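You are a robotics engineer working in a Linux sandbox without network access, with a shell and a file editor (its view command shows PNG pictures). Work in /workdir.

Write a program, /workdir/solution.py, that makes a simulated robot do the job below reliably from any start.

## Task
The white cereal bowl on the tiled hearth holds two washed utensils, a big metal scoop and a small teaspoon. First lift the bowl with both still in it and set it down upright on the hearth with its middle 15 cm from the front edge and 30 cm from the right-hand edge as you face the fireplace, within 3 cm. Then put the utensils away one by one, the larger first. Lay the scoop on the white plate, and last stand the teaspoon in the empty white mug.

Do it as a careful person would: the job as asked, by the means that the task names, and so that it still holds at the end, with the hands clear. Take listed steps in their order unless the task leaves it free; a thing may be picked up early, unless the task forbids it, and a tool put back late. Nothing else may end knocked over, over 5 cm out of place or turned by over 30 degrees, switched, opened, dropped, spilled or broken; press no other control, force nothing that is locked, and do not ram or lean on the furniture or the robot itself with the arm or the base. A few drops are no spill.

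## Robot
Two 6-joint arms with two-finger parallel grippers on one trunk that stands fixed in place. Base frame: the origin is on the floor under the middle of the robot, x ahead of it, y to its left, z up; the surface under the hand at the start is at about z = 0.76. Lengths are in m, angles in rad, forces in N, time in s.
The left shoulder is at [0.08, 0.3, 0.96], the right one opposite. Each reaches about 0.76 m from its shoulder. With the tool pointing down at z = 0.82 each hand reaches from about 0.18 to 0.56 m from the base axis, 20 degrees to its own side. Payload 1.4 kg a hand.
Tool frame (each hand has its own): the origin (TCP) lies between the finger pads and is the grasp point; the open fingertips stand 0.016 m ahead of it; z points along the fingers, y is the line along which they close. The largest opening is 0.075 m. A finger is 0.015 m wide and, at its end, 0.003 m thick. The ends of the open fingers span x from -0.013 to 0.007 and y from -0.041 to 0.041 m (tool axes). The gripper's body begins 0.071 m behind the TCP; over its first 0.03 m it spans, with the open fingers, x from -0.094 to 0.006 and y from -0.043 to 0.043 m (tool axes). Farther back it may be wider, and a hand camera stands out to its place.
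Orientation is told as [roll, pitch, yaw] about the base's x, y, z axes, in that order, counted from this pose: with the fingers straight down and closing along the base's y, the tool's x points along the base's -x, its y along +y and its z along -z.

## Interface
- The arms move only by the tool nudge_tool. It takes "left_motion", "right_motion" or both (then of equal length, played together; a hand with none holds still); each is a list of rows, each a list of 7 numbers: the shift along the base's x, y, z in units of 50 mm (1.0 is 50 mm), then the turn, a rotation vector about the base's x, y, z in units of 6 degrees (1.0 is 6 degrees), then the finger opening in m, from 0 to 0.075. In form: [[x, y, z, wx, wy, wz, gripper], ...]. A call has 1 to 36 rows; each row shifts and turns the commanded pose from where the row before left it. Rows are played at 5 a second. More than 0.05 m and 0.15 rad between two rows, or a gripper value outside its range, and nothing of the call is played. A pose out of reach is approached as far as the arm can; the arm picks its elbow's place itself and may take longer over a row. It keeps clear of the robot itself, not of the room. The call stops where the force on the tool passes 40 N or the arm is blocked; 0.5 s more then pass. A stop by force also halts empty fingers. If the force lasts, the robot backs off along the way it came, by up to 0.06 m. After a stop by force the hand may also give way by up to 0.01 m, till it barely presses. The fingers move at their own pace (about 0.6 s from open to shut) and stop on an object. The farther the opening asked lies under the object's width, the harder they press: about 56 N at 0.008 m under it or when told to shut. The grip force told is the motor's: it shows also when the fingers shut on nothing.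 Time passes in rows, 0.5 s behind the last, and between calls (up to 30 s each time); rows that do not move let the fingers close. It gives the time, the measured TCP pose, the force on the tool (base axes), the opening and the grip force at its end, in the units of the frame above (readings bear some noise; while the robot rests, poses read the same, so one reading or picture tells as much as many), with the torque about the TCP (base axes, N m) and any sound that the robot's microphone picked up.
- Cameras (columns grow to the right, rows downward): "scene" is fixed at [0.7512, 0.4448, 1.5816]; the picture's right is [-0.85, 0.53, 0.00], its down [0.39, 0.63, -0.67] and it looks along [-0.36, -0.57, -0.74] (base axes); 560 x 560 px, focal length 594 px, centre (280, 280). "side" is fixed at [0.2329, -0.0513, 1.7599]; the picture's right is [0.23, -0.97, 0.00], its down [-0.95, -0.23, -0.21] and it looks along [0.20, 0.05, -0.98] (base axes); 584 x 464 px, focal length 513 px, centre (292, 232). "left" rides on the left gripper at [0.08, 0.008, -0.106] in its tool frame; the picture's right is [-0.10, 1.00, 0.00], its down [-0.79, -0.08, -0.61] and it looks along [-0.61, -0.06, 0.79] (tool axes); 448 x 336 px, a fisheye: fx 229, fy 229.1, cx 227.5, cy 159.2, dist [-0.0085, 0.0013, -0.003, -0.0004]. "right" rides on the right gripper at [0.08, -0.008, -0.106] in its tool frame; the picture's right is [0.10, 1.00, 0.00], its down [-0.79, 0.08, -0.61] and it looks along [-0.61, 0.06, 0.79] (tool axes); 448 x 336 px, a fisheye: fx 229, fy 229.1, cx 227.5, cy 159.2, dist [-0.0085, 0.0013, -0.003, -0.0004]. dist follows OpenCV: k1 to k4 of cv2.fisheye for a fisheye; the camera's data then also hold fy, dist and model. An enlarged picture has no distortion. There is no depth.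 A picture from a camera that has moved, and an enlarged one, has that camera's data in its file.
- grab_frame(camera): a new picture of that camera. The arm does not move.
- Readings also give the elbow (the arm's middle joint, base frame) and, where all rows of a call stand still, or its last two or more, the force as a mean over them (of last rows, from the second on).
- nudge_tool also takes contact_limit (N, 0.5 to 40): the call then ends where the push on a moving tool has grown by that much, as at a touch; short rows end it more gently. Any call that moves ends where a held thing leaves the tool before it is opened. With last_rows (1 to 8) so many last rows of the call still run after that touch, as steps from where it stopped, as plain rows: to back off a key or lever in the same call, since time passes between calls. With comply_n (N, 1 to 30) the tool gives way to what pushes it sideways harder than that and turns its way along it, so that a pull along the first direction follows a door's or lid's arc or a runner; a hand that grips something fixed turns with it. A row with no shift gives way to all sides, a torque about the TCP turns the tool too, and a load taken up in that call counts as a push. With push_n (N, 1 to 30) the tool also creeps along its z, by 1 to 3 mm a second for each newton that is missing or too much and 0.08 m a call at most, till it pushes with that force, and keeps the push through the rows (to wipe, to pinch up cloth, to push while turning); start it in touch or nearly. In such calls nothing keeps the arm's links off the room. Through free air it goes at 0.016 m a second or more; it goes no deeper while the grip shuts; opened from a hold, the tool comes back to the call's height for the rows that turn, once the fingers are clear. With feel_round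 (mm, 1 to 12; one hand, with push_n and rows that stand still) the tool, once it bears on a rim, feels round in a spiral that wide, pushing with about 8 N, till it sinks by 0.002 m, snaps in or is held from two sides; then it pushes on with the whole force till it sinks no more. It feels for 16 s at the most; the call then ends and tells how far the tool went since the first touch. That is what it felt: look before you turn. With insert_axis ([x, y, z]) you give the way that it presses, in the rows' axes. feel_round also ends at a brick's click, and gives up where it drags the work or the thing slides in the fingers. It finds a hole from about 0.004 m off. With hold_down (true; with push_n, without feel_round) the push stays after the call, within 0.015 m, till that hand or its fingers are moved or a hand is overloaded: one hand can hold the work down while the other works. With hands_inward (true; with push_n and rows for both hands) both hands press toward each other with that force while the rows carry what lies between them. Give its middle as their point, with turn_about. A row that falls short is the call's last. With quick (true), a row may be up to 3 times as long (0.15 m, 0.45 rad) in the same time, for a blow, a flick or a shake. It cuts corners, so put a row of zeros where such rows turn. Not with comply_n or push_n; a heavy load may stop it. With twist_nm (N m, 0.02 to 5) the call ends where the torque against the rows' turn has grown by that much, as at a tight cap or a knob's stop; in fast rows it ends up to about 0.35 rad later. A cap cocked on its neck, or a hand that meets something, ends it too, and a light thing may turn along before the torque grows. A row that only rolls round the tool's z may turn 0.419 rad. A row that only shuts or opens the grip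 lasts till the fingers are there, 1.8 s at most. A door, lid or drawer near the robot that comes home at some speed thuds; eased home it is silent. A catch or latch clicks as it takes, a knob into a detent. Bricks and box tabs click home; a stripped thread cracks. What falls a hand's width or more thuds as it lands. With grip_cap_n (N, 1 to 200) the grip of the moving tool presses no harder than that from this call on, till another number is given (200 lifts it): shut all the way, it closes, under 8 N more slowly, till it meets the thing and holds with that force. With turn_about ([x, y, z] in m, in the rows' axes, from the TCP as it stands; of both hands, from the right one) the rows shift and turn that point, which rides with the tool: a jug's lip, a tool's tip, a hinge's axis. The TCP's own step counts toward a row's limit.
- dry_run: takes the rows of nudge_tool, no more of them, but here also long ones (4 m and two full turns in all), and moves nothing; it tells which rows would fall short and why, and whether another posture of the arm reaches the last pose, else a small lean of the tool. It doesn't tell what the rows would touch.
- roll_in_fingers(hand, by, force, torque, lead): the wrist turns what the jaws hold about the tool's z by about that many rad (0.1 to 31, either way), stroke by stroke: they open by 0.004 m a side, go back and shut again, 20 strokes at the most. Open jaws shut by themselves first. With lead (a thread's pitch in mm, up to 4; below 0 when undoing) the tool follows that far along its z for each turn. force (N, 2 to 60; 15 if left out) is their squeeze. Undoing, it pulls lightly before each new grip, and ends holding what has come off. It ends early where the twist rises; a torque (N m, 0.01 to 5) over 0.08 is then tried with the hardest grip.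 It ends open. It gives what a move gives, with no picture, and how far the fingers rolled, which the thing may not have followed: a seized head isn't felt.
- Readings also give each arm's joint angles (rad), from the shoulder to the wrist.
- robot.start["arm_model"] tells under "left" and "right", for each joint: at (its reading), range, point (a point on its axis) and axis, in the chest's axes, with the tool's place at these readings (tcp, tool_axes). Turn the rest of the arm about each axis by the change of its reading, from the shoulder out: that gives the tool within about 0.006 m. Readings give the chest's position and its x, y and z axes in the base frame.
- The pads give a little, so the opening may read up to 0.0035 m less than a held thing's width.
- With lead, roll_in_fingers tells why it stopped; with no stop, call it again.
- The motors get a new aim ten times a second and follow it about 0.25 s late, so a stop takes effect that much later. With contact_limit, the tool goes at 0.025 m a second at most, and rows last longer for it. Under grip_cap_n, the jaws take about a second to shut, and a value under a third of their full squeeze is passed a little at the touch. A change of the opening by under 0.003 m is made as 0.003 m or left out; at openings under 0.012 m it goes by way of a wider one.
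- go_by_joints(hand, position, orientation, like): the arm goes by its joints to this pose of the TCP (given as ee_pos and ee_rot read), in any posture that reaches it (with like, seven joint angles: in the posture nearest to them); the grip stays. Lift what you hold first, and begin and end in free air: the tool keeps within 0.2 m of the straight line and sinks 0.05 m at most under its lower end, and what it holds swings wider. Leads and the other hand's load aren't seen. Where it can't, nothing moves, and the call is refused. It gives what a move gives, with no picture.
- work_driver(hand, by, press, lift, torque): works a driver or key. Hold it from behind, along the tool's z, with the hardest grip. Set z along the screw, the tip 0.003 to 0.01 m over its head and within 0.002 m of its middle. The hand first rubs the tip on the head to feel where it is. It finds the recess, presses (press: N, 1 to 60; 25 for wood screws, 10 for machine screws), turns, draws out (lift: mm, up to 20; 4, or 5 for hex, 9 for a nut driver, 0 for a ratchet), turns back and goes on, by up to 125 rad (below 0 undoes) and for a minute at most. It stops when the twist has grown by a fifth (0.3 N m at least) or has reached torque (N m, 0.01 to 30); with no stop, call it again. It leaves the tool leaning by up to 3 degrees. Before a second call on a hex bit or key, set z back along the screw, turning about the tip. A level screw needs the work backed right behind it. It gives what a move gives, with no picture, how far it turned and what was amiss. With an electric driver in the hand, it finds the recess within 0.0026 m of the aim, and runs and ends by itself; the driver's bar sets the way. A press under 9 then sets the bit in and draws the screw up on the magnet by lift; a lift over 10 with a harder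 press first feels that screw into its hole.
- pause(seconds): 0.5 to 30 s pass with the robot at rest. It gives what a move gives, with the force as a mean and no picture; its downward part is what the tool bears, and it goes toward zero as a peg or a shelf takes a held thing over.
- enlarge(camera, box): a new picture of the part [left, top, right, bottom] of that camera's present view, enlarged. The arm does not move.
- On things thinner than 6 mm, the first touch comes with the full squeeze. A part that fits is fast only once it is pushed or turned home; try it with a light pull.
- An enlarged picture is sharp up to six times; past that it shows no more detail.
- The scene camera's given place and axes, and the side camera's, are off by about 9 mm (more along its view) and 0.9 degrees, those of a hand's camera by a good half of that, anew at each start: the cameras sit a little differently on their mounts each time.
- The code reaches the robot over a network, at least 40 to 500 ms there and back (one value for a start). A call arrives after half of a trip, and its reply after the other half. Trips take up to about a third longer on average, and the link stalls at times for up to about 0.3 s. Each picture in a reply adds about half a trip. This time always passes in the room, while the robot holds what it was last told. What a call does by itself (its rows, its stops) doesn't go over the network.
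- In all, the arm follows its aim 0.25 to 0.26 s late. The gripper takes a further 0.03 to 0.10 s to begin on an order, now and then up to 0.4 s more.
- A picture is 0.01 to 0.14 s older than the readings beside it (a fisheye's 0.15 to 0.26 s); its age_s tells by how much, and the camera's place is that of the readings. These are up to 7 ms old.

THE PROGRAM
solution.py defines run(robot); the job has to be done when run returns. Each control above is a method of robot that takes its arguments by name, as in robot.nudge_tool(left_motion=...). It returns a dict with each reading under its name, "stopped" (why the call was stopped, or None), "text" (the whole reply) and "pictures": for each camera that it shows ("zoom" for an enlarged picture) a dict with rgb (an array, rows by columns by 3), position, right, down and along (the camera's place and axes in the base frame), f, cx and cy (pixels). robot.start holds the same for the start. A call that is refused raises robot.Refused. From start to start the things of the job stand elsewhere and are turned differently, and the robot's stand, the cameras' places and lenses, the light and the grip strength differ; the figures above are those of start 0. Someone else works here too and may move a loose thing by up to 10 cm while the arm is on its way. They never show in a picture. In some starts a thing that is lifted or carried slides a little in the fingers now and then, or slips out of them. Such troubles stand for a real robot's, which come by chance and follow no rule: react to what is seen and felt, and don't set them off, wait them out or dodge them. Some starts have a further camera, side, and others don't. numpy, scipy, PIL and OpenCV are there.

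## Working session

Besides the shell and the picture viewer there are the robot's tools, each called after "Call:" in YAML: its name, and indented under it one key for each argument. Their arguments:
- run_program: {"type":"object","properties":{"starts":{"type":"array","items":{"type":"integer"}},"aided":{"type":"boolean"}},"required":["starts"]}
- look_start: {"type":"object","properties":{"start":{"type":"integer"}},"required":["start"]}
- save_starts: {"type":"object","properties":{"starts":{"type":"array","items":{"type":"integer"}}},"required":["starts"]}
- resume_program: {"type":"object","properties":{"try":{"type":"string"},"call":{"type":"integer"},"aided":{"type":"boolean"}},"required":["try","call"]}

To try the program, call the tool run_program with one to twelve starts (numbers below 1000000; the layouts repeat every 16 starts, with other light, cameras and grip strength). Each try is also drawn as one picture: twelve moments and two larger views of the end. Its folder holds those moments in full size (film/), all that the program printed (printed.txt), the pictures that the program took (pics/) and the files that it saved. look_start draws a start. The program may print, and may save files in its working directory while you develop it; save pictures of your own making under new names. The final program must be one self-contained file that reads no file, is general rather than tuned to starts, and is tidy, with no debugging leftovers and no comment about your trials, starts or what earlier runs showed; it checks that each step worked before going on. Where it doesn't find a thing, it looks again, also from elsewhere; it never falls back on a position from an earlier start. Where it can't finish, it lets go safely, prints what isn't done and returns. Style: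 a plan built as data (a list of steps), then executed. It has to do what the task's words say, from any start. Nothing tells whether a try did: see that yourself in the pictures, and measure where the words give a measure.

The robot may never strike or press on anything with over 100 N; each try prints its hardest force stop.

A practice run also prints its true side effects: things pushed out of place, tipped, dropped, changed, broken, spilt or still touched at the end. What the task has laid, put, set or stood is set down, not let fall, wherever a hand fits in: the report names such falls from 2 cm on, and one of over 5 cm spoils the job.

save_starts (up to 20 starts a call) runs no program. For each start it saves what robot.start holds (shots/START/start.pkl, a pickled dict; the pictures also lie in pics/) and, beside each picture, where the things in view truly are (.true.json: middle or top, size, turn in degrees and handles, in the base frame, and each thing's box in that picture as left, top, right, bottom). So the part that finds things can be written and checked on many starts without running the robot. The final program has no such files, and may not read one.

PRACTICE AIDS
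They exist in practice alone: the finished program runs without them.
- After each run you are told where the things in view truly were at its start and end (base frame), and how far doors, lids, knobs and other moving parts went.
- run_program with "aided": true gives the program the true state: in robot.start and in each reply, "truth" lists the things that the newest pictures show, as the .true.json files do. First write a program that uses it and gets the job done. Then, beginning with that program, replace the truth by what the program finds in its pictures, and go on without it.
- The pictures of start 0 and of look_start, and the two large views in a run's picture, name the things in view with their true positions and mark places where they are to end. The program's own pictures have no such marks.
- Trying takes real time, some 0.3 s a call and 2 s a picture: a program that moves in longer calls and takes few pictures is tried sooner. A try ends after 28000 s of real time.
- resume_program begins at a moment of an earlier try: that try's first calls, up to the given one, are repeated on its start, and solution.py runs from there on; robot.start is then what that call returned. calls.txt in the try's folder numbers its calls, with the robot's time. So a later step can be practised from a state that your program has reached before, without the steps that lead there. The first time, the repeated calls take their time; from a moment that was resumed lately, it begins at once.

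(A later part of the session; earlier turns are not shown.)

```bash
cd /workdir && cat src/h_grasps.py src/i_sight.py
```

```text
# ----------------------------------------------------------------------------- ways to hold things and put them down

BOWL_RADIUS, BOWL_HEIGHT, WALL_SLOPE = 0.0735, 0.068, 21 * DEG
GOAL = np.array([0.15, 0.30, 0])  # from the front edge, from the right-hand edge
STANDOFF = 0.06
UPSIDE_DOWN = 5  # the cost of laying a utensil down on its hollow
MAKESHIFT = 10  # the cost of a place that is kept back for a thing that has shifted in the fingers


def frames(y, z, place):
    return pose(np.stack([np.cross(y, z), y, z], -1), place)


def rim_grasps():
    """Pinches on the bowl's wall, all round the rim, more or less slanted along it; and their costs.

    Where the fingers' broad side dips onto the rim, the pads bear badly.
    """
    around, slant, flip = combinations(np.arange(0, 360, 10) * DEG, np.arange(-80, 81, 10) * DEG, [1, -1]).T
    normal = heading(around) * np.cos(WALL_SLOPE) - UP * np.sin(WALL_SLOPE)
    down = -heading(around) * np.sin(WALL_SLOPE) - UP * np.cos(WALL_SLOPE)
    along = np.einsum("nij,nj->ni", turn(normal * slant[:, None]), down)
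    place = heading(around) * BOWL_RADIUS + UP * BOWL_HEIGHT + 0.011 * down
    grasps = frames(normal * flip[:, None], along, place) @ pose(np.eye(3), (0.005, 0, 0))
    return grasps, slant ** 2 + 15 * np.maximum(grasps[:, 2, 0], 0)


def handle_grasps(stations, leans, rolls, shallow):
    """Pinches across a handle that runs along x, leaning along it and rolled round it; their costs and rolls.

    The shallow ones, with the very fingertips, are for a handle that lies close over something.
    """
    choices = combinations(stations, np.array(leans) * DEG, np.array(rolls) * DEG, [1, -1], [0, shallow])
    x, lean, roll, flip, back = choices[(choices[:, 4] == 0) | (np.abs(choices[:, 1]) < 45 * DEG)].T
    axes = turn(roll[:, None] * [1, 0, 0]) @ turn(lean[:, None] * [0, 1, 0])
    place = x[:, None] * [1, 0, 0] + back[:, None] * axes[:, :, 2]
    costs = 0.3 * lean ** 2 + 20 * np.abs(x - stations[0]) + 1.2 * (back > 0)
    return frames(axes[:, :, 1] * flip[:, None], -axes[:, :, 2], place), costs, roll


def scoop_grasps():
    grasps, costs, roll = handle_grasps([0.045, 0.055, 0.065], range(-60, 71, 10), range(-180, 180, 15), 0.006)
    return grasps, costs + 0.2 * np.minimum(np.abs(roll), 1.5)


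def wall_grasps():
    """Pinches on the scoop's side walls, for when its handle is out of reach."""
    grasps, costs, roll = handle_grasps([-0.04, -0.07, -0.1], range(-70, 71, 10), [-45, -30, -15, 15, 30, 45], 0.004)
    return shifted(grasps, 0.012 * UP - np.outer(np.sign(roll), [0, 0.036, 0])), costs + roll ** 2


def spoon_grasps():
    rolls = [r + side for side in (0, 180) for r in range(-45, 46, 15)]
    grasps, costs, roll = handle_grasps([-0.045, -0.035, -0.053], range(-70, 71, 10), rolls, 0.0125)
    return shifted(grasps, 0.003 * UP), costs + 2 * np.sin(roll) ** 2


SPINS = np.arange(-180, 180, 15) * DEG


def rested(poses, name, things):
    """The poses moved up or down till the thing just touches what is under it."""
    surface = SHAPES[name].surface
    points = carry(poses, surface[::len(surface) // 400 + 1])
    others = {other: at for other, at in things.items() if other != name}
    return shifted(poses, (ground(points, others, 0.003) - points[..., 2]).max(-1)[..., None] * UP)


def any_side_up(name, things, poses, costs):
    """These places at rest on what is under them; for a utensil also rolled over, or a little short of rest."""
    rolls = {"scoop": [0, 15, -15, 30, -30, 150, -150, 180], "spoon": range(-135, 181, 45)}.get(name, [0])
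    roll, short = combinations(rolls, [0, 0.011] if name in UTENSILS else [0]).T[..., None]
    poses = rested(poses @ pose(turn(roll * [DEG, 0, 0]), np.zeros(3))[:, None], name, things)
    costs = costs + UPSIDE_DOWN * np.abs(roll) / 180 + MAKESHIFT * ((roll % 180 > 0) | (short > 0)) + 300 * short
    return shifted(poses, short[..., None] * UP).reshape(-1, 4, 4), costs.ravel()


def laid(name, room, support, dips, offsets):
    """A utensil on a piece of crockery: with any heading, dipping and set off along its x."""
    spin, dip, offset = combinations(SPINS, np.array(dips) * DEG, offsets).T
    poses = pose(turn(spin[:, None] * UP) @ turn(dip[:, None] * [0, 1, 0]),
                 room.things[support][:3, 3] + heading(spin) * offset[:, None])
    return any_side_up(name, room.things, poses, 8 * (dip - dip[0]) ** 2 + 10 * np.abs(offset - offset[0]))


def bowl_at_goal(room):
    return room.hearth @ pose(turn(SPINS[:, None] * UP), GOAL), np.zeros(len(SPINS))


def scoop_on_plate(room):
    return laid("scoop", room, "plate", [0, -6, -14], [0.045, 0.03])


def scoop_in_bowl(room):
    return laid("scoop", room, "bowl", [0, -6], [0.045])


def spoon_in_bowl(room):
    return laid("spoon", room, "bowl", [27], [-0.022])


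def spoon_in_mug(room):
    """The teaspoon on its tip, upright or leaning toward the rim; if the hand needs room, just off the bottom."""
    choices = combinations(SPINS, np.array([0, 14, 23, 31]) * DEG, SPINS[::3], [0, 0.006, 0.012])
    spin, lean, toward, short = choices[(choices[:, 1] > 0) | (choices[:, 2] == SPINS[0])].T
    axes = turn(heading(toward) * lean[:, None]) @ turn(spin[:, None] * UP) @ turn(np.array([0, np.pi / 2, 0]))
    tips = room.things["mug"][:3, 3] + axes[:, :, 0] * [0.043, 0.043, 0] + (0.009 + short[:, None]) * UP
    costs = 2 * lean + 200 * short + MAKESHIFT * ((lean > 15 * DEG) | (short > 0)) + 20 * np.maximum(lean - 0.3, 0)
    return pose(axes, tips - 0.07 * axes[:, :, 0]), costs


def free_places(room, name):
    """Clear places on the hearth, the best of them where both arms get at them."""
    x, y, spin = combinations(np.arange(0.35, 0.8, 0.05), np.arange(-0.4, 0.41, 0.05), SPINS[::2]).T
    poses = rested(pose(turn(spin[:, None] * UP), np.c_[x, y, 0 * x]), name, {})
    inside = carry(inverse(room.hearth) @ poses, SHAPES[name].balls[:, :3])[..., :2].min((1, 2)) > 0.02
    gaps = room.having(**{name: None}).load_gaps(poses, {name: np.eye(4)}, floor=False)
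    costs = 3 * np.hypot(x - 0.5, y) + 30 * np.maximum(0.05 - gaps, 0) + BARRED * (~inside | (gaps < 0.012))
    best = np.argsort(costs)[:min(200, np.sum(costs < BARRED))]
    return any_side_up(name, {}, poses[best], costs[best])


@dataclass
class Errand:
    """How one thing is taken and where it goes."""
    thing: str
    grasps: tuple  # poses of the tool in the thing's frame, and their costs
    places: Callable  # gives poses for the thing in a room, and their costs
    opening: float  # of the fingers, coming and going
    thinnest: float  # fingers that shut farther than this have no good hold
    rise: float  # straight up after the grasp
    descent: float  # straight down at the place
    onto: str = None  # the crockery that takes it
    riders: tuple = ()
    roomy: float = 0.08  # least distance of a joint from its limit

    def aside(self):
        """The same thing, put down wherever there is room."""
        return replace(self, places=lambda room: free_places(room, self.thing), descent=0.03, onto=None)


BOWL = Errand("bowl", rim_grasps(), bowl_at_goal, 0.04, 0.0065, 0.03, 0.03, riders=("scoop", "spoon"))
SCOOP = Errand("scoop", scoop_grasps(), scoop_on_plate, 0.045, 0.008, 0.045, 0.04, onto="plate")
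SPOON = Errand("spoon", spoon_grasps(), spoon_in_mug, 0.03, -1, 0.045, 0.105, onto="mug")
SCOOP_TO_BOWL = replace(SCOOP, places=scoop_in_bowl, onto="bowl")
SPOON_TO_BOWL = replace(SPOON, places=spoon_in_bowl, descent=0.05, onto="bowl")


def backed_off(tools, distance):
    """The poses drawn back, half way between straight up and along the fingers."""
    return shifted(tools, unit(UP - tools[..., :3, 2]) * distance)


def handling_costs(arm, room, errand, tools, lift):
    """How awkward it is to have the hand at these poses, to draw it back and to lift it; inf where it can't be."""
    flat = tools.reshape(-1, 4, 4)
    costs = np.full(len(flat), np.inf)
    margins = arm.link.joints(flat)[1]
    left = np.flatnonzero((margins > -0.8) & (flat[:, 2, 2] < 0.35))
    margins, gaps = np.ones(len(flat)), np.ones(len(flat))
    checks = [(0, 0), (0, lift), (STANDOFF, 0), (0.015, 0), (0.035, 0), (0, lift / 2)]
    for back, up in checks[:3]:
        margins[left] = np.minimum(margins[left], arm.margin(shifted(backed_off(flat[left], back), up * UP)))
        left = left[margins[left] > errand.roomy]
    for back, up in checks:
        if len(left):
            way = shifted(backed_off(flat[left], back), up * UP)
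            around = room.having(**dict.fromkeys((errand.thing,) + errand.riders)) if up else room
            gaps[left] = np.minimum(gaps[left], around.arm_gaps(arm, way, errand.opening))
            left = left[gaps[left] > 0.004]
    costs[left] = 3 * np.maximum(0.35 - margins[left], 0) + 80 * np.maximum(0.014 - gaps[left], 0)
    return costs.reshape(tools.shape[:-2])


@dataclass
class Way:
    """One way to run an errand."""
    cost: float
    arm: Arm
    grasp: np.ndarray
    place: np.ndarray


def best_ways(arm, room, errand, grasps, grasp_costs, places, place_costs, each=False):
    """The cheapest pairs of a grasp and a place, cheapest first; with each, the cheapest pair for each place."""
    without = room.having(**dict.fromkeys((errand.thing,) + errand.riders))
    before, _ = arm.link.joints(room.things[errand.thing] @ grasps)
    tools = places[:, None] @ grasps
    after, margins = arm.link.joints(tools)
    bounds = grasp_costs + place_costs[:, None] + 0.06 * np.abs(after - before).sum(-1)
    bounds[margins < -0.8] = np.inf
    costs = np.full(bounds.shape, np.inf)
    while True:
        bounds[bounds >= (costs.min(1, keepdims=True) if each else costs.min() + 0.15)] = np.inf
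        batch = np.argsort(bounds, axis=None)[:min(600, np.isfinite(bounds).sum())]
        if not len(batch):
            break
        batch = np.unravel_index(batch, bounds.shape)
        costs[batch] = bounds[batch] + handling_costs(arm, without, errand, tools[batch], errand.descent)
        bounds[batch] = np.inf
    pairs = zip(range(len(costs)), costs.argmin(1)) if each else \
        zip(*np.unravel_index(np.argsort(costs, axis=None)[:12], costs.shape))
    return [Way(costs[p, g], arm, grasps[g], places[p]) for p, g in pairs if np.isfinite(costs[p, g])]


def apart(a, b):
    """How far poses lie apart; a turn counts by what it moves 0.1 m away."""
    return sizes(step_between(a, b)) @ [1, 0.1]


def all_ways(arms, room, errand, places=None, each=False, near=None):
    """Ways to take a thing from where it is to one of the places, cheapest first; near is a wished-for grasp."""
    grasps, grasp_costs = errand.grasps
    tools, ways = room.things[errand.thing] @ grasps, []
    places, place_costs = places or errand.places(room)
    places = places[place_costs < MAKESHIFT], place_costs[place_costs < MAKESHIFT]
    grasp_costs = grasp_costs + 1.5 * (1 + tools[:, 2, 2]) ** 2 + (0 if near is None else 25 * apart(near, tools))
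    grasp_costs += sum(0.7 * (apart(failed, tools) < 0.035) for failed in room.failed_grasps)
    for arm in arms:
        costs = grasp_costs + handling_costs(arm, room, errand, tools, errand.rise)
        if errand.thing == "bowl":
            costs += 12 * np.maximum(sizes(arm.sag(tools, {"bowl": inverse(grasps)}))[:, 1] - 0.11, 0)
        ok = np.flatnonzero(np.isfinite(costs))
        if len(ok) and len(places[0]):
            ways += best_ways(arm, room, errand, grasps[ok], costs[ok], *places, each=each)
    return sorted(ways, key=lambda way: way.cost)


def after_errand(room, errand, place):
    """The room once the thing is at place, and what rides in it too."""
    move = place @ inverse(room.things[errand.thing])
    return room.having(**{name: move @ room.things[name] for name in (errand.thing,) + errand.riders
                          if name in room.things})


def halfway(arms, first, errand):
    """The errand first, with its places rated by how well errand can be run from them."""
    def places(room):
        poses, costs = first.places(room)
        later = np.full(len(costs), MAKESHIFT, float)
        for k in np.argsort(costs)[:min(36, np.sum(costs < UPSIDE_DOWN))]:
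            ways = all_ways(arms, room.having(**{errand.thing: poses[k]}), errand)
            later[k] = min(ways[0].cost, UPSIDE_DOWN) if ways else MAKESHIFT
        return poses, costs + later
    return replace(first, places=places)


def outlook(arms, room):
    """For each heading of the bowl at its goal, how awkward it is then to get at the utensils in it."""
    costs = []
    for place in bowl_at_goal(room)[0]:
        later, cost = after_errand(room, BOWL, place), 0
        for errand in (SCOOP, SPOON):
            if later.within(errand.thing, "bowl"):
                ways = all_ways(arms, later, errand)
                cost += min(ways[0].cost, 6) if ways else 8
                later = later.having(**{errand.thing: None})
        costs.append(cost)
    costs = (costs + np.maximum(np.roll(costs, 1), np.roll(costs, -1))) / 2  # the utensils may shift on the way
    return np.min(costs + 3 * (SPINS != SPINS[:, None]) + np.abs(wrapped(SPINS - SPINS[:, None])), 1)

# ----------------------------------------------------------------------------- cameras on the tiles

def same_tiles(tiles, other):
    """The frame on the joints of tiles that lies nearest to other."""
    relative = inverse(tiles) @ other
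    quarters = np.round(np.arctan2(relative[1, 0], relative[0, 0]) / (np.pi / 2))
    return tiles @ pose(turn(quarters * np.pi / 2 * UP), np.round(relative[:3, 3] / TILE) * TILE)


class Sight:
    """Takes pictures and finds each camera's true pose from the joints between the tiles."""

    def __init__(self, robot, arms):
        self.robot, self.arms = robot, arms
        self.fixed, self.tiles, self.latest = {}, None, {}

    def anchor(self, pictures):
        """Lay out the tiles where the fixed cameras, on the mean, see them. False if none of them does."""
        found = {}
        for name in pictures.keys() - self.arms.keys():
            view = View(pictures[name])
            tiles = guess_tiles(view, np.array([0.55, 0, LEVEL]))
            at, count, _ = fit_to_tiles(view, tiles, view.told, (0.02, 0.03))
            if count > 50:
                found[name] = tiles, at
        if not found:
            return False
        first = found[min(found)][0]
        self.tiles = nudged(first, np.mean([step_between(first, same_tiles(t, first)) for t, _ in found.values()], 0))
        self.fixed = {name: same_tiles(self.tiles, t) @ inverse(t) @ at for name, (t, at) in sorted(found.items())}
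        return True

    def fresh_pictures(self):
        names = self.robot.start["pictures"].keys() - self.arms.keys()
        return {name: self.robot.grab_frame(camera=name)["pictures"][name] for name in names}

    def _place_hand(self, view, arm):
        """Find a hand's camera on the tiles and teach the arm; where that fails, go by the arm."""
        expected, doubt = arm.camera, arm.doubt()
        spread = (0.004 + 0.25 * doubt, 0.012 + doubt + 0.01 * bool(arm.load))
        starts = [expected]
        if doubt > 0.012:
            pivot = carry(expected, 0.13 * UP[None])[0]
            starts += list(search_tiles(view, self.tiles, expected, pivot, min(2.5 * doubt, 8.4 * DEG)))
        fits = [fit_to_tiles(view, self.tiles, start, spread) for start in starts]
        fits = [fit for fit in fits if fit[1] >= (30 if doubt > 0.012 else 20)
                and np.all(np.abs(step_between(expected, fit[0])) < 3 * np.repeat(spread, 3))]
        view.placed = bool(fits)
        if fits:
            at, _, information = max(fits, key=lambda fit: fit[1])
            arm.learn(at, information)
        view.pose = at if fits else arm.camera

    def mask(self, view):
        """Mark what the arms hide; for a hand's camera, its own hand is where that picture was taken."""
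        balls = []
        for side, arm in self.arms.items():
            if side == view.camera:
                own = arm.balls(view.pose @ inverse(arm.mount) @ arm.fingers, arm.width) + [0, 0, 0, 0.001]
                balls.append(own[np.linalg.norm(own[:, :3] - view.place, axis=1) > own[:, 3] + 0.03])
            else:
                balls.append(arm.balls(arm.tool, arm.width) + [0, 0, 0, 0.004])
        offsets, radii = np.concatenate(balls)[:, :3] - view.place, np.concatenate(balls)[:, 3]
        cosines = np.sqrt(np.maximum(1 - radii ** 2 / np.sum(offsets ** 2, 1), 0))
        rays = view.rays(np.stack(np.meshgrid(*(np.arange(0, n, 4.0) + 1.5 for n in view.size)), -1))
        covered = (rays @ unit(offsets).T > cosines).any(-1)
        view.hidden = cv2.resize(covered.astype(np.float32), None, fx=4, fy=4)[:view.size[1], :view.size[0]]
        view.tiles = self.tiles
        return view

    def view(self, camera, picture=None):
        view = View(picture or self.robot.grab_frame(camera=camera)["pictures"][camera], camera)
        if camera in self.fixed:
            view.pose, self.latest[camera] = self.fixed[camera], view
        else:
            self._place_hand(view, self.arms[camera])
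        return self.mask(view)

    def overview(self):
        return [self.view(camera) for camera in self.fixed]

    def close_ups(self, middle, radius):
        """Sharper pictures of a ball-shaped part of the room, from the fixed cameras that have it in view."""
        views = []
        for camera, whole in self.latest.items():
            pixel = whole.pixels(middle)
            if whole.inside(pixel, -10):
                half = np.clip(radius * whole.detail(middle), whole.size[0] / 12, whole.size.min() / 2 - 1)
                pixel = np.clip(pixel, half, whole.size - half)
                box = [int(value) for value in np.r_[pixel - half, pixel + half]]
                view = View(self.robot.enlarge(camera=camera, box=box)["pictures"]["zoom"], camera)
                view.pose = whole.pose @ inverse(whole.told) @ view.told
                views.append(self.mask(view))
        return views
```

```bash
cd /workdir && cat src/j_find.py src/k_hearth.py
```

```text
# ----------------------------------------------------------------------------- finding things by their outlines

TILE_RED = 0.3  # the tiles are redder than this, crockery and steel are not
CROCKERY, UTENSILS, BYSTANDERS = ("plate", "bowl", "mug"), ("scoop", "spoon"), ("shaker", "glass")
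FOOT = {"plate": 0.085, "bowl": 0.06, "mug": 0.035, "glass": 0.035, "shaker": 0.02}  # radius kept free of others
SLIDING, SPINNING, LOOSE = np.array([(1, 1, 0, 0, 0, 0), (1, 1, 0, 0, 0, 1), (1, 1, 1, 1, 1, 1)])


@dataclass
class Sighting:
    at: np.ndarray
    score: float
    seen: float  # how much of the outline is in sight, summed over the views
    agrees: float  # how much of that lies on edges
    second: float  # how much of the outline the second-best view bears out

    def beats(self, score, agrees):
        return self.score > score and self.agrees > agrees


def depths(view, things):
    """Distance of the nearest of these things behind every fourth pixel."""
    table = np.full(view.size[::-1] // 4 + 1, 9, np.float32)
    for name, at in things.items():
        points = carry(at, SHAPES[name].surface)
        pixels = view.pixels(points)
        inside = view.inside(pixels, 0)
        columns, rows = (pixels[inside] / 4).astype(int).T
        np.minimum.at(table, (rows, columns), np.linalg.norm(points[inside] - view.place, axis=1))
    return cv2.morphologyEx(table, cv2.MORPH_OPEN, np.ones((3, 3), np.uint8))


def depth_at(view, table, pixels):
    columns, rows = np.moveaxis((np.clip(pixels, 0, view.size - 1) / 4).astype(int), -1, 0)
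    return table[rows, columns]


def outline_in(view, name, poses, every=1):
    """Points, pixels, normals in the picture and seen lengths of a thing's outline, for a stack of poses."""
    points, ways, lengths = SHAPES[name].contour(carry(inverse(poses), view.place[None])[:, 0], every)
    points = carry(poses, points)
    return points, *view.outline(points, ways @ np.swapaxes(poses[:, :3, :3], 1, 2)), lengths


def unexplained_edges(view, things, depth):
    """Pixels and normals of a view's edges, but for those of the tiles' joints and of these things."""
    pixels, normals = view.edges()
    here, ahead = (carry(inverse(view.tiles), onto_level(view.place, view.rays(part), LEVEL))[:, :2]
                   for part in (pixels, pixels + normals[:, ::-1] * [1, -1]))
    pixel_size = np.linalg.norm(ahead - here, axis=1, keepdims=True)
    on_joint = (np.abs(wrapped(here, TILE)) < GROUT / 2 + 0.0012 + 1.5 * pixel_size) & (np.abs(unit(ahead - here)) < 0.3)
    explained = on_joint.any(1) & (depth_at(view, depth, pixels) > 5)
    for name, at in things.items():
        points, own, own_normals, lengths = (part[0] for part in outline_in(view, name, at[None]))
        shows = (lengths > 0) & (np.linalg.norm(points - view.place, axis=1) < depth_at(view, depth, own) + 0.02)
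        if shows.any():
            size = view.detail(at[:3, 3])
            distance, nearest = cKDTree(own[shows]).query(pixels, distance_upper_bound=2 + 0.004 * size)
            near = np.flatnonzero(np.isfinite(distance))
            own, own_normals = own[shows][nearest[near]], own_normals[shows][nearest[near]]
            explained[near] |= ((np.abs(np.sum((pixels[near] - own) * own_normals, 1)) < 1 + 0.0012 * size)
                                & (np.abs(np.sum(normals[near] * own_normals, 1)) > 0.93))
    return pixels[~explained], normals[~explained]


class EdgeTable:
    """For any pixel and direction: how far the nearest edge that runs that way is, and how crowded such edges are."""

    WAYS, SCALE = 12, np.float32([8, 1500])

    def __init__(self, size, pixels, normals):
        self.size, layers = size, []
        for angle in np.arange(self.WAYS) * np.pi / self.WAYS:
            mask = np.zeros(size[::-1], np.uint8)
            columns, rows = pixels[np.abs(normals @ heading(angle)[:2]) > np.cos(16 * DEG)].T
            mask[rows, columns] = 1
            both = cv2.distanceTransform(1 - mask, cv2.DIST_L2, 3), cv2.boxFilter(mask, cv2.CV_32F, (61, 61))
            layers.append(cv2.merge([cv2.convertScaleAbs(part, alpha=k) for part, k in zip(both, self.SCALE.tolist())]))
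        self.table = np.concatenate(layers)

    def near(self, pixels, normals):
        way = np.rint(np.arctan2(normals[..., 1], normals[..., 0]) * self.WAYS / np.pi) % self.WAYS
        rows = np.clip(pixels, 0, self.size - 1) + way[..., None] * [0, self.size[1]]
        return np.moveaxis(lookup(self.table, rows) / self.SCALE, -1, 0)


class Matcher:
    """Tells how well one thing, at this or that pose, agrees with a set of views."""

    def __init__(self, name, views, things, veils=()):
        """The thing can show in front of other things, but not in front of those among veils."""
        self.name, self.shape, self.views = name, SHAPES[name], views
        others = {other: at for other, at in things.items() if other not in (name, "glass")}
        self.depths = [depths(view, others) for view in views]
        self.edges = [EdgeTable(view.size, *unexplained_edges(view, others if name in UTENSILS else {}, depth))
                      for view, depth in zip(views, self.depths)]
        for view, depth in zip(views, self.depths):
            depth[depths(view, {veil: things[veil] for veil in veils}) < 5] = 0

    def redness(self, poses, count=30):
        """In how many views, as a sum of shares, the thing would cover tiles that are in plain sight."""
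        points = carry(poses, self.shape.balls[::len(self.shape.balls) // count + 1, :3])
        total = np.zeros(len(poses))
        for view in self.views:
            pixels = view.pixels(points)
            total += np.mean(view.free(pixels) * np.clip((lookup(view.red, pixels) - TILE_RED) / 0.15, 0, 1), -1)
        return total * {"glass": 0, "shaker": 0.3, "spoon": 0.5}.get(self.name, 1)

    def tally(self, poses, slack, every=1):
        """For each view: the share of the outline in sight, the share on edges, and what chance would give."""
        result = []
        for view, depth, edges in zip(self.views, self.depths, self.edges):
            points, pixels, normals, lengths = outline_in(view, self.name, poses, every)
            far = np.linalg.norm(points - view.place, axis=-1)
            weights = lengths * view.free(pixels) * (far < depth_at(view, depth, pixels) + 0.003) / self.shape.length
            distance, crowding = edges.near(pixels, normals)
            spread = np.hypot(slack * view.focal[0] / far, 0.9)
            hits, chance = np.exp(-0.5 * (distance / spread) ** 2), 1 - np.exp(-2.5 * spread * crowding)
            result.append([np.sum(weights * part, -1) for part in (1, hits, chance)])
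        return np.moveaxis(np.array(result), 1, 0)

    def score(self, poses, slack, every=1):
        scores = []
        for part in np.array_split(poses, len(poses) // 500 + 1):
            seen, hits, chance = self.tally(part, slack, every).sum(1)
            scores.append(hits - chance - 0.15 * seen - 0.5 * self.redness(part))
        return np.concatenate(scores)

    def judge(self, at, doubt):
        tallies = self.tally(at[None], 0.0012)[..., 0]
        seen, hits, chance = tallies.sum(1)
        return Sighting(at, self.score(at[None], 0.0012)[0] - doubt, seen, (hits - chance) / max(seen - chance, 0.05),
                        np.sort(np.r_[0, tallies[1] - tallies[2]])[-2])

    def best(self, poses, freedom, doubt=lambda poses: 0, keep=96):
        """Improve the most promising of these poses, ever more exactly and ever fewer of them."""
        rng = np.random.default_rng(0)
        middle = pose(np.eye(3), self.shape.middle)
        extent = np.ptp(self.shape.surface, axis=0) / 2
        scale = np.r_[1, 1, 1, 1.3 / np.sqrt(np.sum(extent ** 2) - extent ** 2)] * freedom
        marks = self.shape.middle + np.diag(extent)[:1 + 2 * (self.name in UTENSILS)] * freedom[5]

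        def varied(poses, steps):
            return poses @ nudged(middle, steps * scale) @ inverse(middle)

        def value(poses, slack, pieces):
            return self.score(poses, slack, len(self.shape.outline) // pieces + 1) - doubt(poses)

        def distinct(poses, values, count, apart):
            poses = poses[np.argsort(-values)[:count * 30]]
            places = np.c_[carry(poses, marks).reshape(len(poses), -1), poses[:, :3, 3]]
            alike = cKDTree(places).query_pairs(apart, output_type="ndarray")
            return np.delete(poses, alike[:, 1], 0)[:count]

        values = self.score(poses, 0.003, len(self.shape.outline) // 50 + 1)
        for stride, slack in ((0.005, 0.003), (0.004, 0.0025), (0.003, 0.002), (0.002, 0.0015)):
            poses, keep = distinct(poses, values, keep, 2.5 * stride), max(keep // 2, 3)
            for _ in range(4 if freedom[3] else 2):
                steps = rng.normal(size=(len(poses), 24, 6)) * stride * rng.uniform(0.2, 1.2, (len(poses), 24, 1))
                tries = varied(poses[:, None], steps * (np.arange(24) > 0)[:, None])
                values = value(tries.reshape(-1, 4, 4), slack, 60).reshape(len(poses), -1)
                poses, values = tries[np.arange(len(poses)), values.argmax(1)], values.max(1)
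        found = []
        for at in distinct(poses, values, 3, 0.005):
            for slack in (0.002, 0.001):
                step, top = climb(lambda steps: value(varied(at, steps), slack, 200), np.zeros(6), [slack] * 6,
                                  rounds=6 if freedom[3] else 3, crowd=64)
                at = varied(at, step)
            found.append((top, at))
        at = max(found, key=lambda pair: pair[0])[1]
        return self.judge(at, np.sum(doubt(at[None])))


def lying_poses(name, things, middle, radius, seed, count=6000):
    """Random poses in which a utensil could lie, with its middle within radius."""
    rng = np.random.default_rng(seed)
    shape = SHAPES[name]
    places = middle + heading(rng.uniform(0, 2 * np.pi, count)) * radius * np.sqrt(rng.uniform(size=(count, 1)))
    kind = rng.uniform(size=count)
    roll = np.where(kind < 0.25, rng.uniform(0, 2 * np.pi, count), rng.normal(0, 0.3, count) + np.pi * (kind > 0.8))
    spin, roll = turn(rng.uniform(0, 2 * np.pi, (count, 1)) * UP), turn(roll[:, None] * [1, 0, 0])
    cover = shape.balls[::len(shape.balls) // 24 + 1, :3]
    best = pose(spin, places + UP)
    for pitch in np.array([0, 5, -5, 11, -11, 18, -18, 26, -26, 35, -35, 45, -45]) * DEG:
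        poses = pose(spin @ turn(np.array([0, pitch, 0])) @ roll, places)
        points = carry(poses, cover - shape.middle)
        poses[:, 2, 3] += np.max(ground(points, things, 0.01) - points[..., 2], -1) + rng.normal(0, 0.002, count)
        best = np.where(poses[:, 2:3, 3:] < best[:, 2:3, 3:], poses, best)
    return best @ pose(np.eye(3), -shape.middle)


def unrest(name, things, hearth):
    """A measure of how far a utensil floats over what is under it, sinks into it or stands on edge or end.

    One that seems to lie on the very edge of the hearth is likely to be that edge.
    """
    def doubt(poses):
        points = carry(poses, SHAPES[name].balls[:, :3])
        floats = np.min(points[..., 2] - ground(points, things, 0.012), -1) - 0.008
        sinks = np.max(ground(points, things) - points[..., 2], -1) - 0.008
        outside = 0 if hearth is None else 0.035 - carry(inverse(hearth), points.mean(1))[:, :2].min(1)
        steep = np.maximum(np.abs(poses[:, 2, :2]) - [0.66, 0.6], 0) @ [2, 0.6]
        return 12 * np.maximum(np.maximum(floats, sinks), 0) + 20 * np.maximum(outside, 0) + steep
    return doubt


def find_standing(name, views, things, middle, half):
    """The best place on the hearth for a piece of crockery or the glass, within half of middle."""
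    matcher = Matcher(name, views, things)
    spin = np.arctan2(*things[name][1::-1, 0]) if name in things else 0
    poses = pose(turn(spin * UP), level_grid(middle, half, 0.007, LEVEL).reshape(-1, 3))
    crowding = np.zeros(len(poses))
    for other, at in things.items():
        if other != name and other not in UTENSILS:
            crowding += 9 * (np.linalg.norm(poses[:, :2, 3] - at[:2, 3], axis=1) < FOOT[name] + FOOT[other])
    unlikely = crowding + matcher.redness(poses, 8)
    sighting = matcher.best(poses[unlikely < unlikely.min() + 0.8], SLIDING, keep=16 if half > 0.03 else 3)
    if name == "mug" and half > 0.03:
        spins = turn(np.arange(0, 360, 8)[:, None] * DEG * UP)
        sighting = matcher.best(pose(spins, sighting.at[:3, 3]), SPINNING, keep=4)
    return sighting


def find_fallen(name, views, things, middle, half):
    """The best pose for a bowl that has had a fall: upright, or tipped onto its wall."""
    upright = find_standing(name, views, things, middle, max(half, 0.08))
    tilts = turn(heading(SPINS)[:, None] * 48 * DEG)
    places = level_grid(upright.at[:3, 3], 0.07, 0.007, LEVEL).reshape(-1, 3)
    poses = pose(tilts, places + rested(pose(tilts, LEVEL * UP), name, {})[..., :3, 3] - LEVEL * UP)

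    def doubt(poses):
        return 12 * np.maximum(np.abs(rested(poses, name, {})[:, 2, 3] - poses[:, 2, 3]) - 0.003, 0)

    tipped = Matcher(name, views, things).best(poses.reshape(-1, 4, 4), LOOSE, doubt, keep=24)
    return tipped if tipped.at[2, 2] < 0.93 and tipped.score > 1.1 * upright.score + 0.02 else upright


def find_lying(name, views, things, middle, radius, hearth):
    """The best resting pose for a utensil within radius of middle, unless it plainly lies as it did."""
    veils = ["scoop"] if name == "spoon" and "scoop" in things else []  # its gleams look like a teaspoon
    matcher, doubt, poses = Matcher(name, views, things, veils), unrest(name, things, hearth), []
    if name in things:
        steps = np.random.default_rng(0).normal(size=(2000, 6)) * [0.005, 0.005, 0.005, 0.06, 0.06, 0.06]
        sighting = matcher.best(nudged(things[name], steps), LOOSE, doubt, keep=12)
        if sighting.beats(0.3, 0.68):
            return sighting
        poses = [sighting.at[None]]
    poses += [lying_poses(name, things, middle, radius, seed) for seed in range(int(200 * radius))]
    return matcher.best(np.concatenate(poses), LOOSE, doubt)


def find_held(name, views, things, tool, held):
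    """The best pose for a thing in the fingers, which may have swung or slid from held (in the tool frame)."""
    rng = np.random.default_rng(0)
    count, loose = (20000, 1) if name in UTENSILS else (2000, 0.35)
    steps = rng.normal(size=(count, 6)) * [0.005, 0.003, 0.005, 0.12 * loose, 0.3 * loose, 0.15 * loose]
    own = rng.normal(size=(count, 6)) * {"spoon": (0.006, 0, 0, 1.2, 0, 0), "scoop": (0.006, 0, 0, 0.25, 0, 0)}.get(name, 0)
    expected = tool @ held
    poses = tool @ nudged(np.eye(4), steps) @ held @ nudged(np.eye(4), own)
    poses[0] = expected
    pinch = carry(inverse(held), np.zeros((1, 3))) * ((1, 0, 0) if name in UTENSILS else 1)

    def doubt(poses):
        slid = np.linalg.norm(carry(poses, pinch) - carry(expected, pinch), axis=-1)[:, 0]
        swung = np.linalg.norm(poses[:, :3, 0] - expected[:3, 0], axis=1)
        off_pads = SHAPES[name].distance(np.eye(4), (inverse(poses) @ tool)[:, :3, 3]) - 0.017
        return (8 * np.maximum(slid - 0.003, 0) + 40 * np.maximum(off_pads, 0) + 0.12 * swung
                + 0.02 * sizes(step_between(expected, poses))[:, 1])

    return Matcher(name, views, things).best(poses, LOOSE, doubt, keep=64 if name in UTENSILS else 8)


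def find_in_mug(views, things):
    """The best pose for the teaspoon with its tip on the mug's bottom."""
    rng = np.random.default_rng(0)
    count, mug = 20000, things["mug"][:3, 3]
    tips = mug + 0.009 * UP + heading(rng.uniform(0, 2 * np.pi, count)) * rng.uniform(0, 0.032, (count, 1))
    rims = mug + 0.095 * UP + heading(rng.uniform(0, 2 * np.pi, count)) * 0.033
    down = unit(tips - rims)
    across = unit(np.cross(down, heading(rng.uniform(0, 2 * np.pi, count))))
    poses = pose(np.stack([down, across, np.cross(down, across)], -1), tips - 0.07 * down)

    def doubt(poses):
        tips = carry(poses, np.array([[0.07, 0, 0]]))[:, 0] - mug
        return 12 * (np.maximum(np.hypot(tips[:, 0], tips[:, 1]) - 0.036, 0) + np.maximum(np.abs(tips[:, 2] - 0.009) - 0.006, 0))

    return Matcher("spoon", views, things).best(poses, LOOSE, doubt, keep=32)


def place_on_things(view, things):
    """The pose, near the view's own, from which the crockery's outlines best fit the picture; None if none does."""
    matchers = [Matcher(name, [view], things) for name in CROCKERY if name in things]
    spread = np.repeat([0.003, 0.012], 3)

    def score(steps, slack):
        moves = view.pose @ inverse(nudged(view.pose, steps))
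        fit = sum(matcher.score(moves @ things[matcher.name], slack, 2) for matcher in matchers)
        return fit - 0.006 * np.sum((steps / spread) ** 2, 1)

    step = np.zeros(6)
    for slack in (0.003, 0.0015, 0.001):
        step, top = climb(lambda steps: score(steps, slack), step, spread * slack / 0.003)
    return nudged(view.pose, step) if top > 0.08 else None

# ----------------------------------------------------------------------------- the hearth's edges and what else stands on it

def joints_end(views, axes):
    """Where along x the joints that run that way begin, and how plainly the views show that."""
    cell = 0.003
    places = np.arange(-1.4, 1.4, cell)
    points = carry(axes, combinations(places, np.arange(-10, 11) * TILE, 0).reshape(len(places), -1, 3))
    aside = 1.3 * GROUT * axes[:3, 1]
    present, absent = np.zeros((2,) + points.shape[:2])
    for view in views:
        pixels = [view.pixels(points + k * aside) for k in (-1, 0, 1)]
        good = view.free(pixels[0]) & view.free(pixels[2]) & (np.linalg.norm(pixels[2] - pixels[0], axis=-1) > 3.5)
        before, middle, after = (lookup(view.red, part) for part in pixels)
        grout = np.clip((np.minimum(before, after) - middle - 0.04) / 0.08, 0, 1)
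        present, absent = present + good * grout, absent + good * (1 - grout)
    balance = np.tanh(2 * present / (1 + 0.15 * absent)) - 0.45 * np.tanh(2 * (present + absent))
    running = np.cumsum(balance, 0) * cell
    balance = balance[:, np.max(running - np.minimum.accumulate(running), 0) > 0.08].sum(1)
    start = np.argmin(np.cumsum(balance))
    span = int(0.05 / cell)
    return places[start] + cell / 2, min(np.sum(balance[start:start + span]), -np.sum(balance[:start][-span:])) / span


def find_hearth(views, tiles):
    """A frame on the hearth's front right corner (x inward, y to the left), and how plain the edges are."""
    axes = tiles @ pose(turn(np.arange(4)[:, None] * np.pi / 2 * UP), (0, 0, 0))
    places, plainness = np.array([joints_end(views, frame) for frame in axes]).T
    front = np.argmax(plainness * (inverse(axes)[:, 0, 3] < places))
    both = [front, (front + 1) % 4]
    return axes[front] @ pose(np.eye(3), np.r_[places[both], 0]), plainness[both]


def find_clutter(views, things, tiles, hearth):
    """Distances, on the room's raster, to whatever else stands on the hearth: all that no view sees through."""
    axes = [np.arange(low, high + 1e-6, Room.CELL) for low, high in zip(Room.LOW, Room.HIGH)]
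    cells = np.stack(np.meshgrid(*axes, indexing="ij"), -1)
    points = cells[:, :, 2:15]
    clear, blocked = np.zeros((2,) + points.shape[:-1])
    for view in views:
        pixels = view.pixels(points)
        behind = onto_level(view.place, unit(points - view.place), LEVEL)
        known = depth_at(view, cv2.erode(depths(view, things), np.ones((3, 3), np.uint8)), pixels) < 5
        good = view.free(pixels) & ~known & np.all(carry(inverse(hearth), behind)[..., :2] > 0.01, -1)
        on_joint = np.abs(wrapped(carry(inverse(tiles), behind)[..., :2], TILE)).min(-1) < GROUT
        red, light = lookup(view.red, pixels), lookup(view.rgb, pixels)[..., 1]
        tile = (red > TILE_RED) & (red < 1.0)
        clear += good & tile
        blocked += good & ~tile & ~on_joint & (light > 23)
    taken = clear <= blocked // 5
    for name, at in things.items():
        taken &= SHAPES[name].distance(at, points) > 0.012
    for level in range(1, taken.shape[2]):
        under = taken[..., level - 1]
        taken[..., level] &= ndimage.binary_dilation(under) if level % 2 else under
    taken &= ndimage.maximum_filter(blocked, (1, 1, 3)) >= 2
    solid = np.zeros(cells.shape[:-1], bool)
    solid[:, :, 2:15] = ndimage.binary_opening(taken, np.ones((2, 2, 3), bool))
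    solid[0, 0, 0] = True
    solid = np.maximum.accumulate(solid[..., ::-1], -1)[..., ::-1]
    return np.float32(ndimage.distance_transform_edt(~solid) * Room.CELL - 0.006)
```

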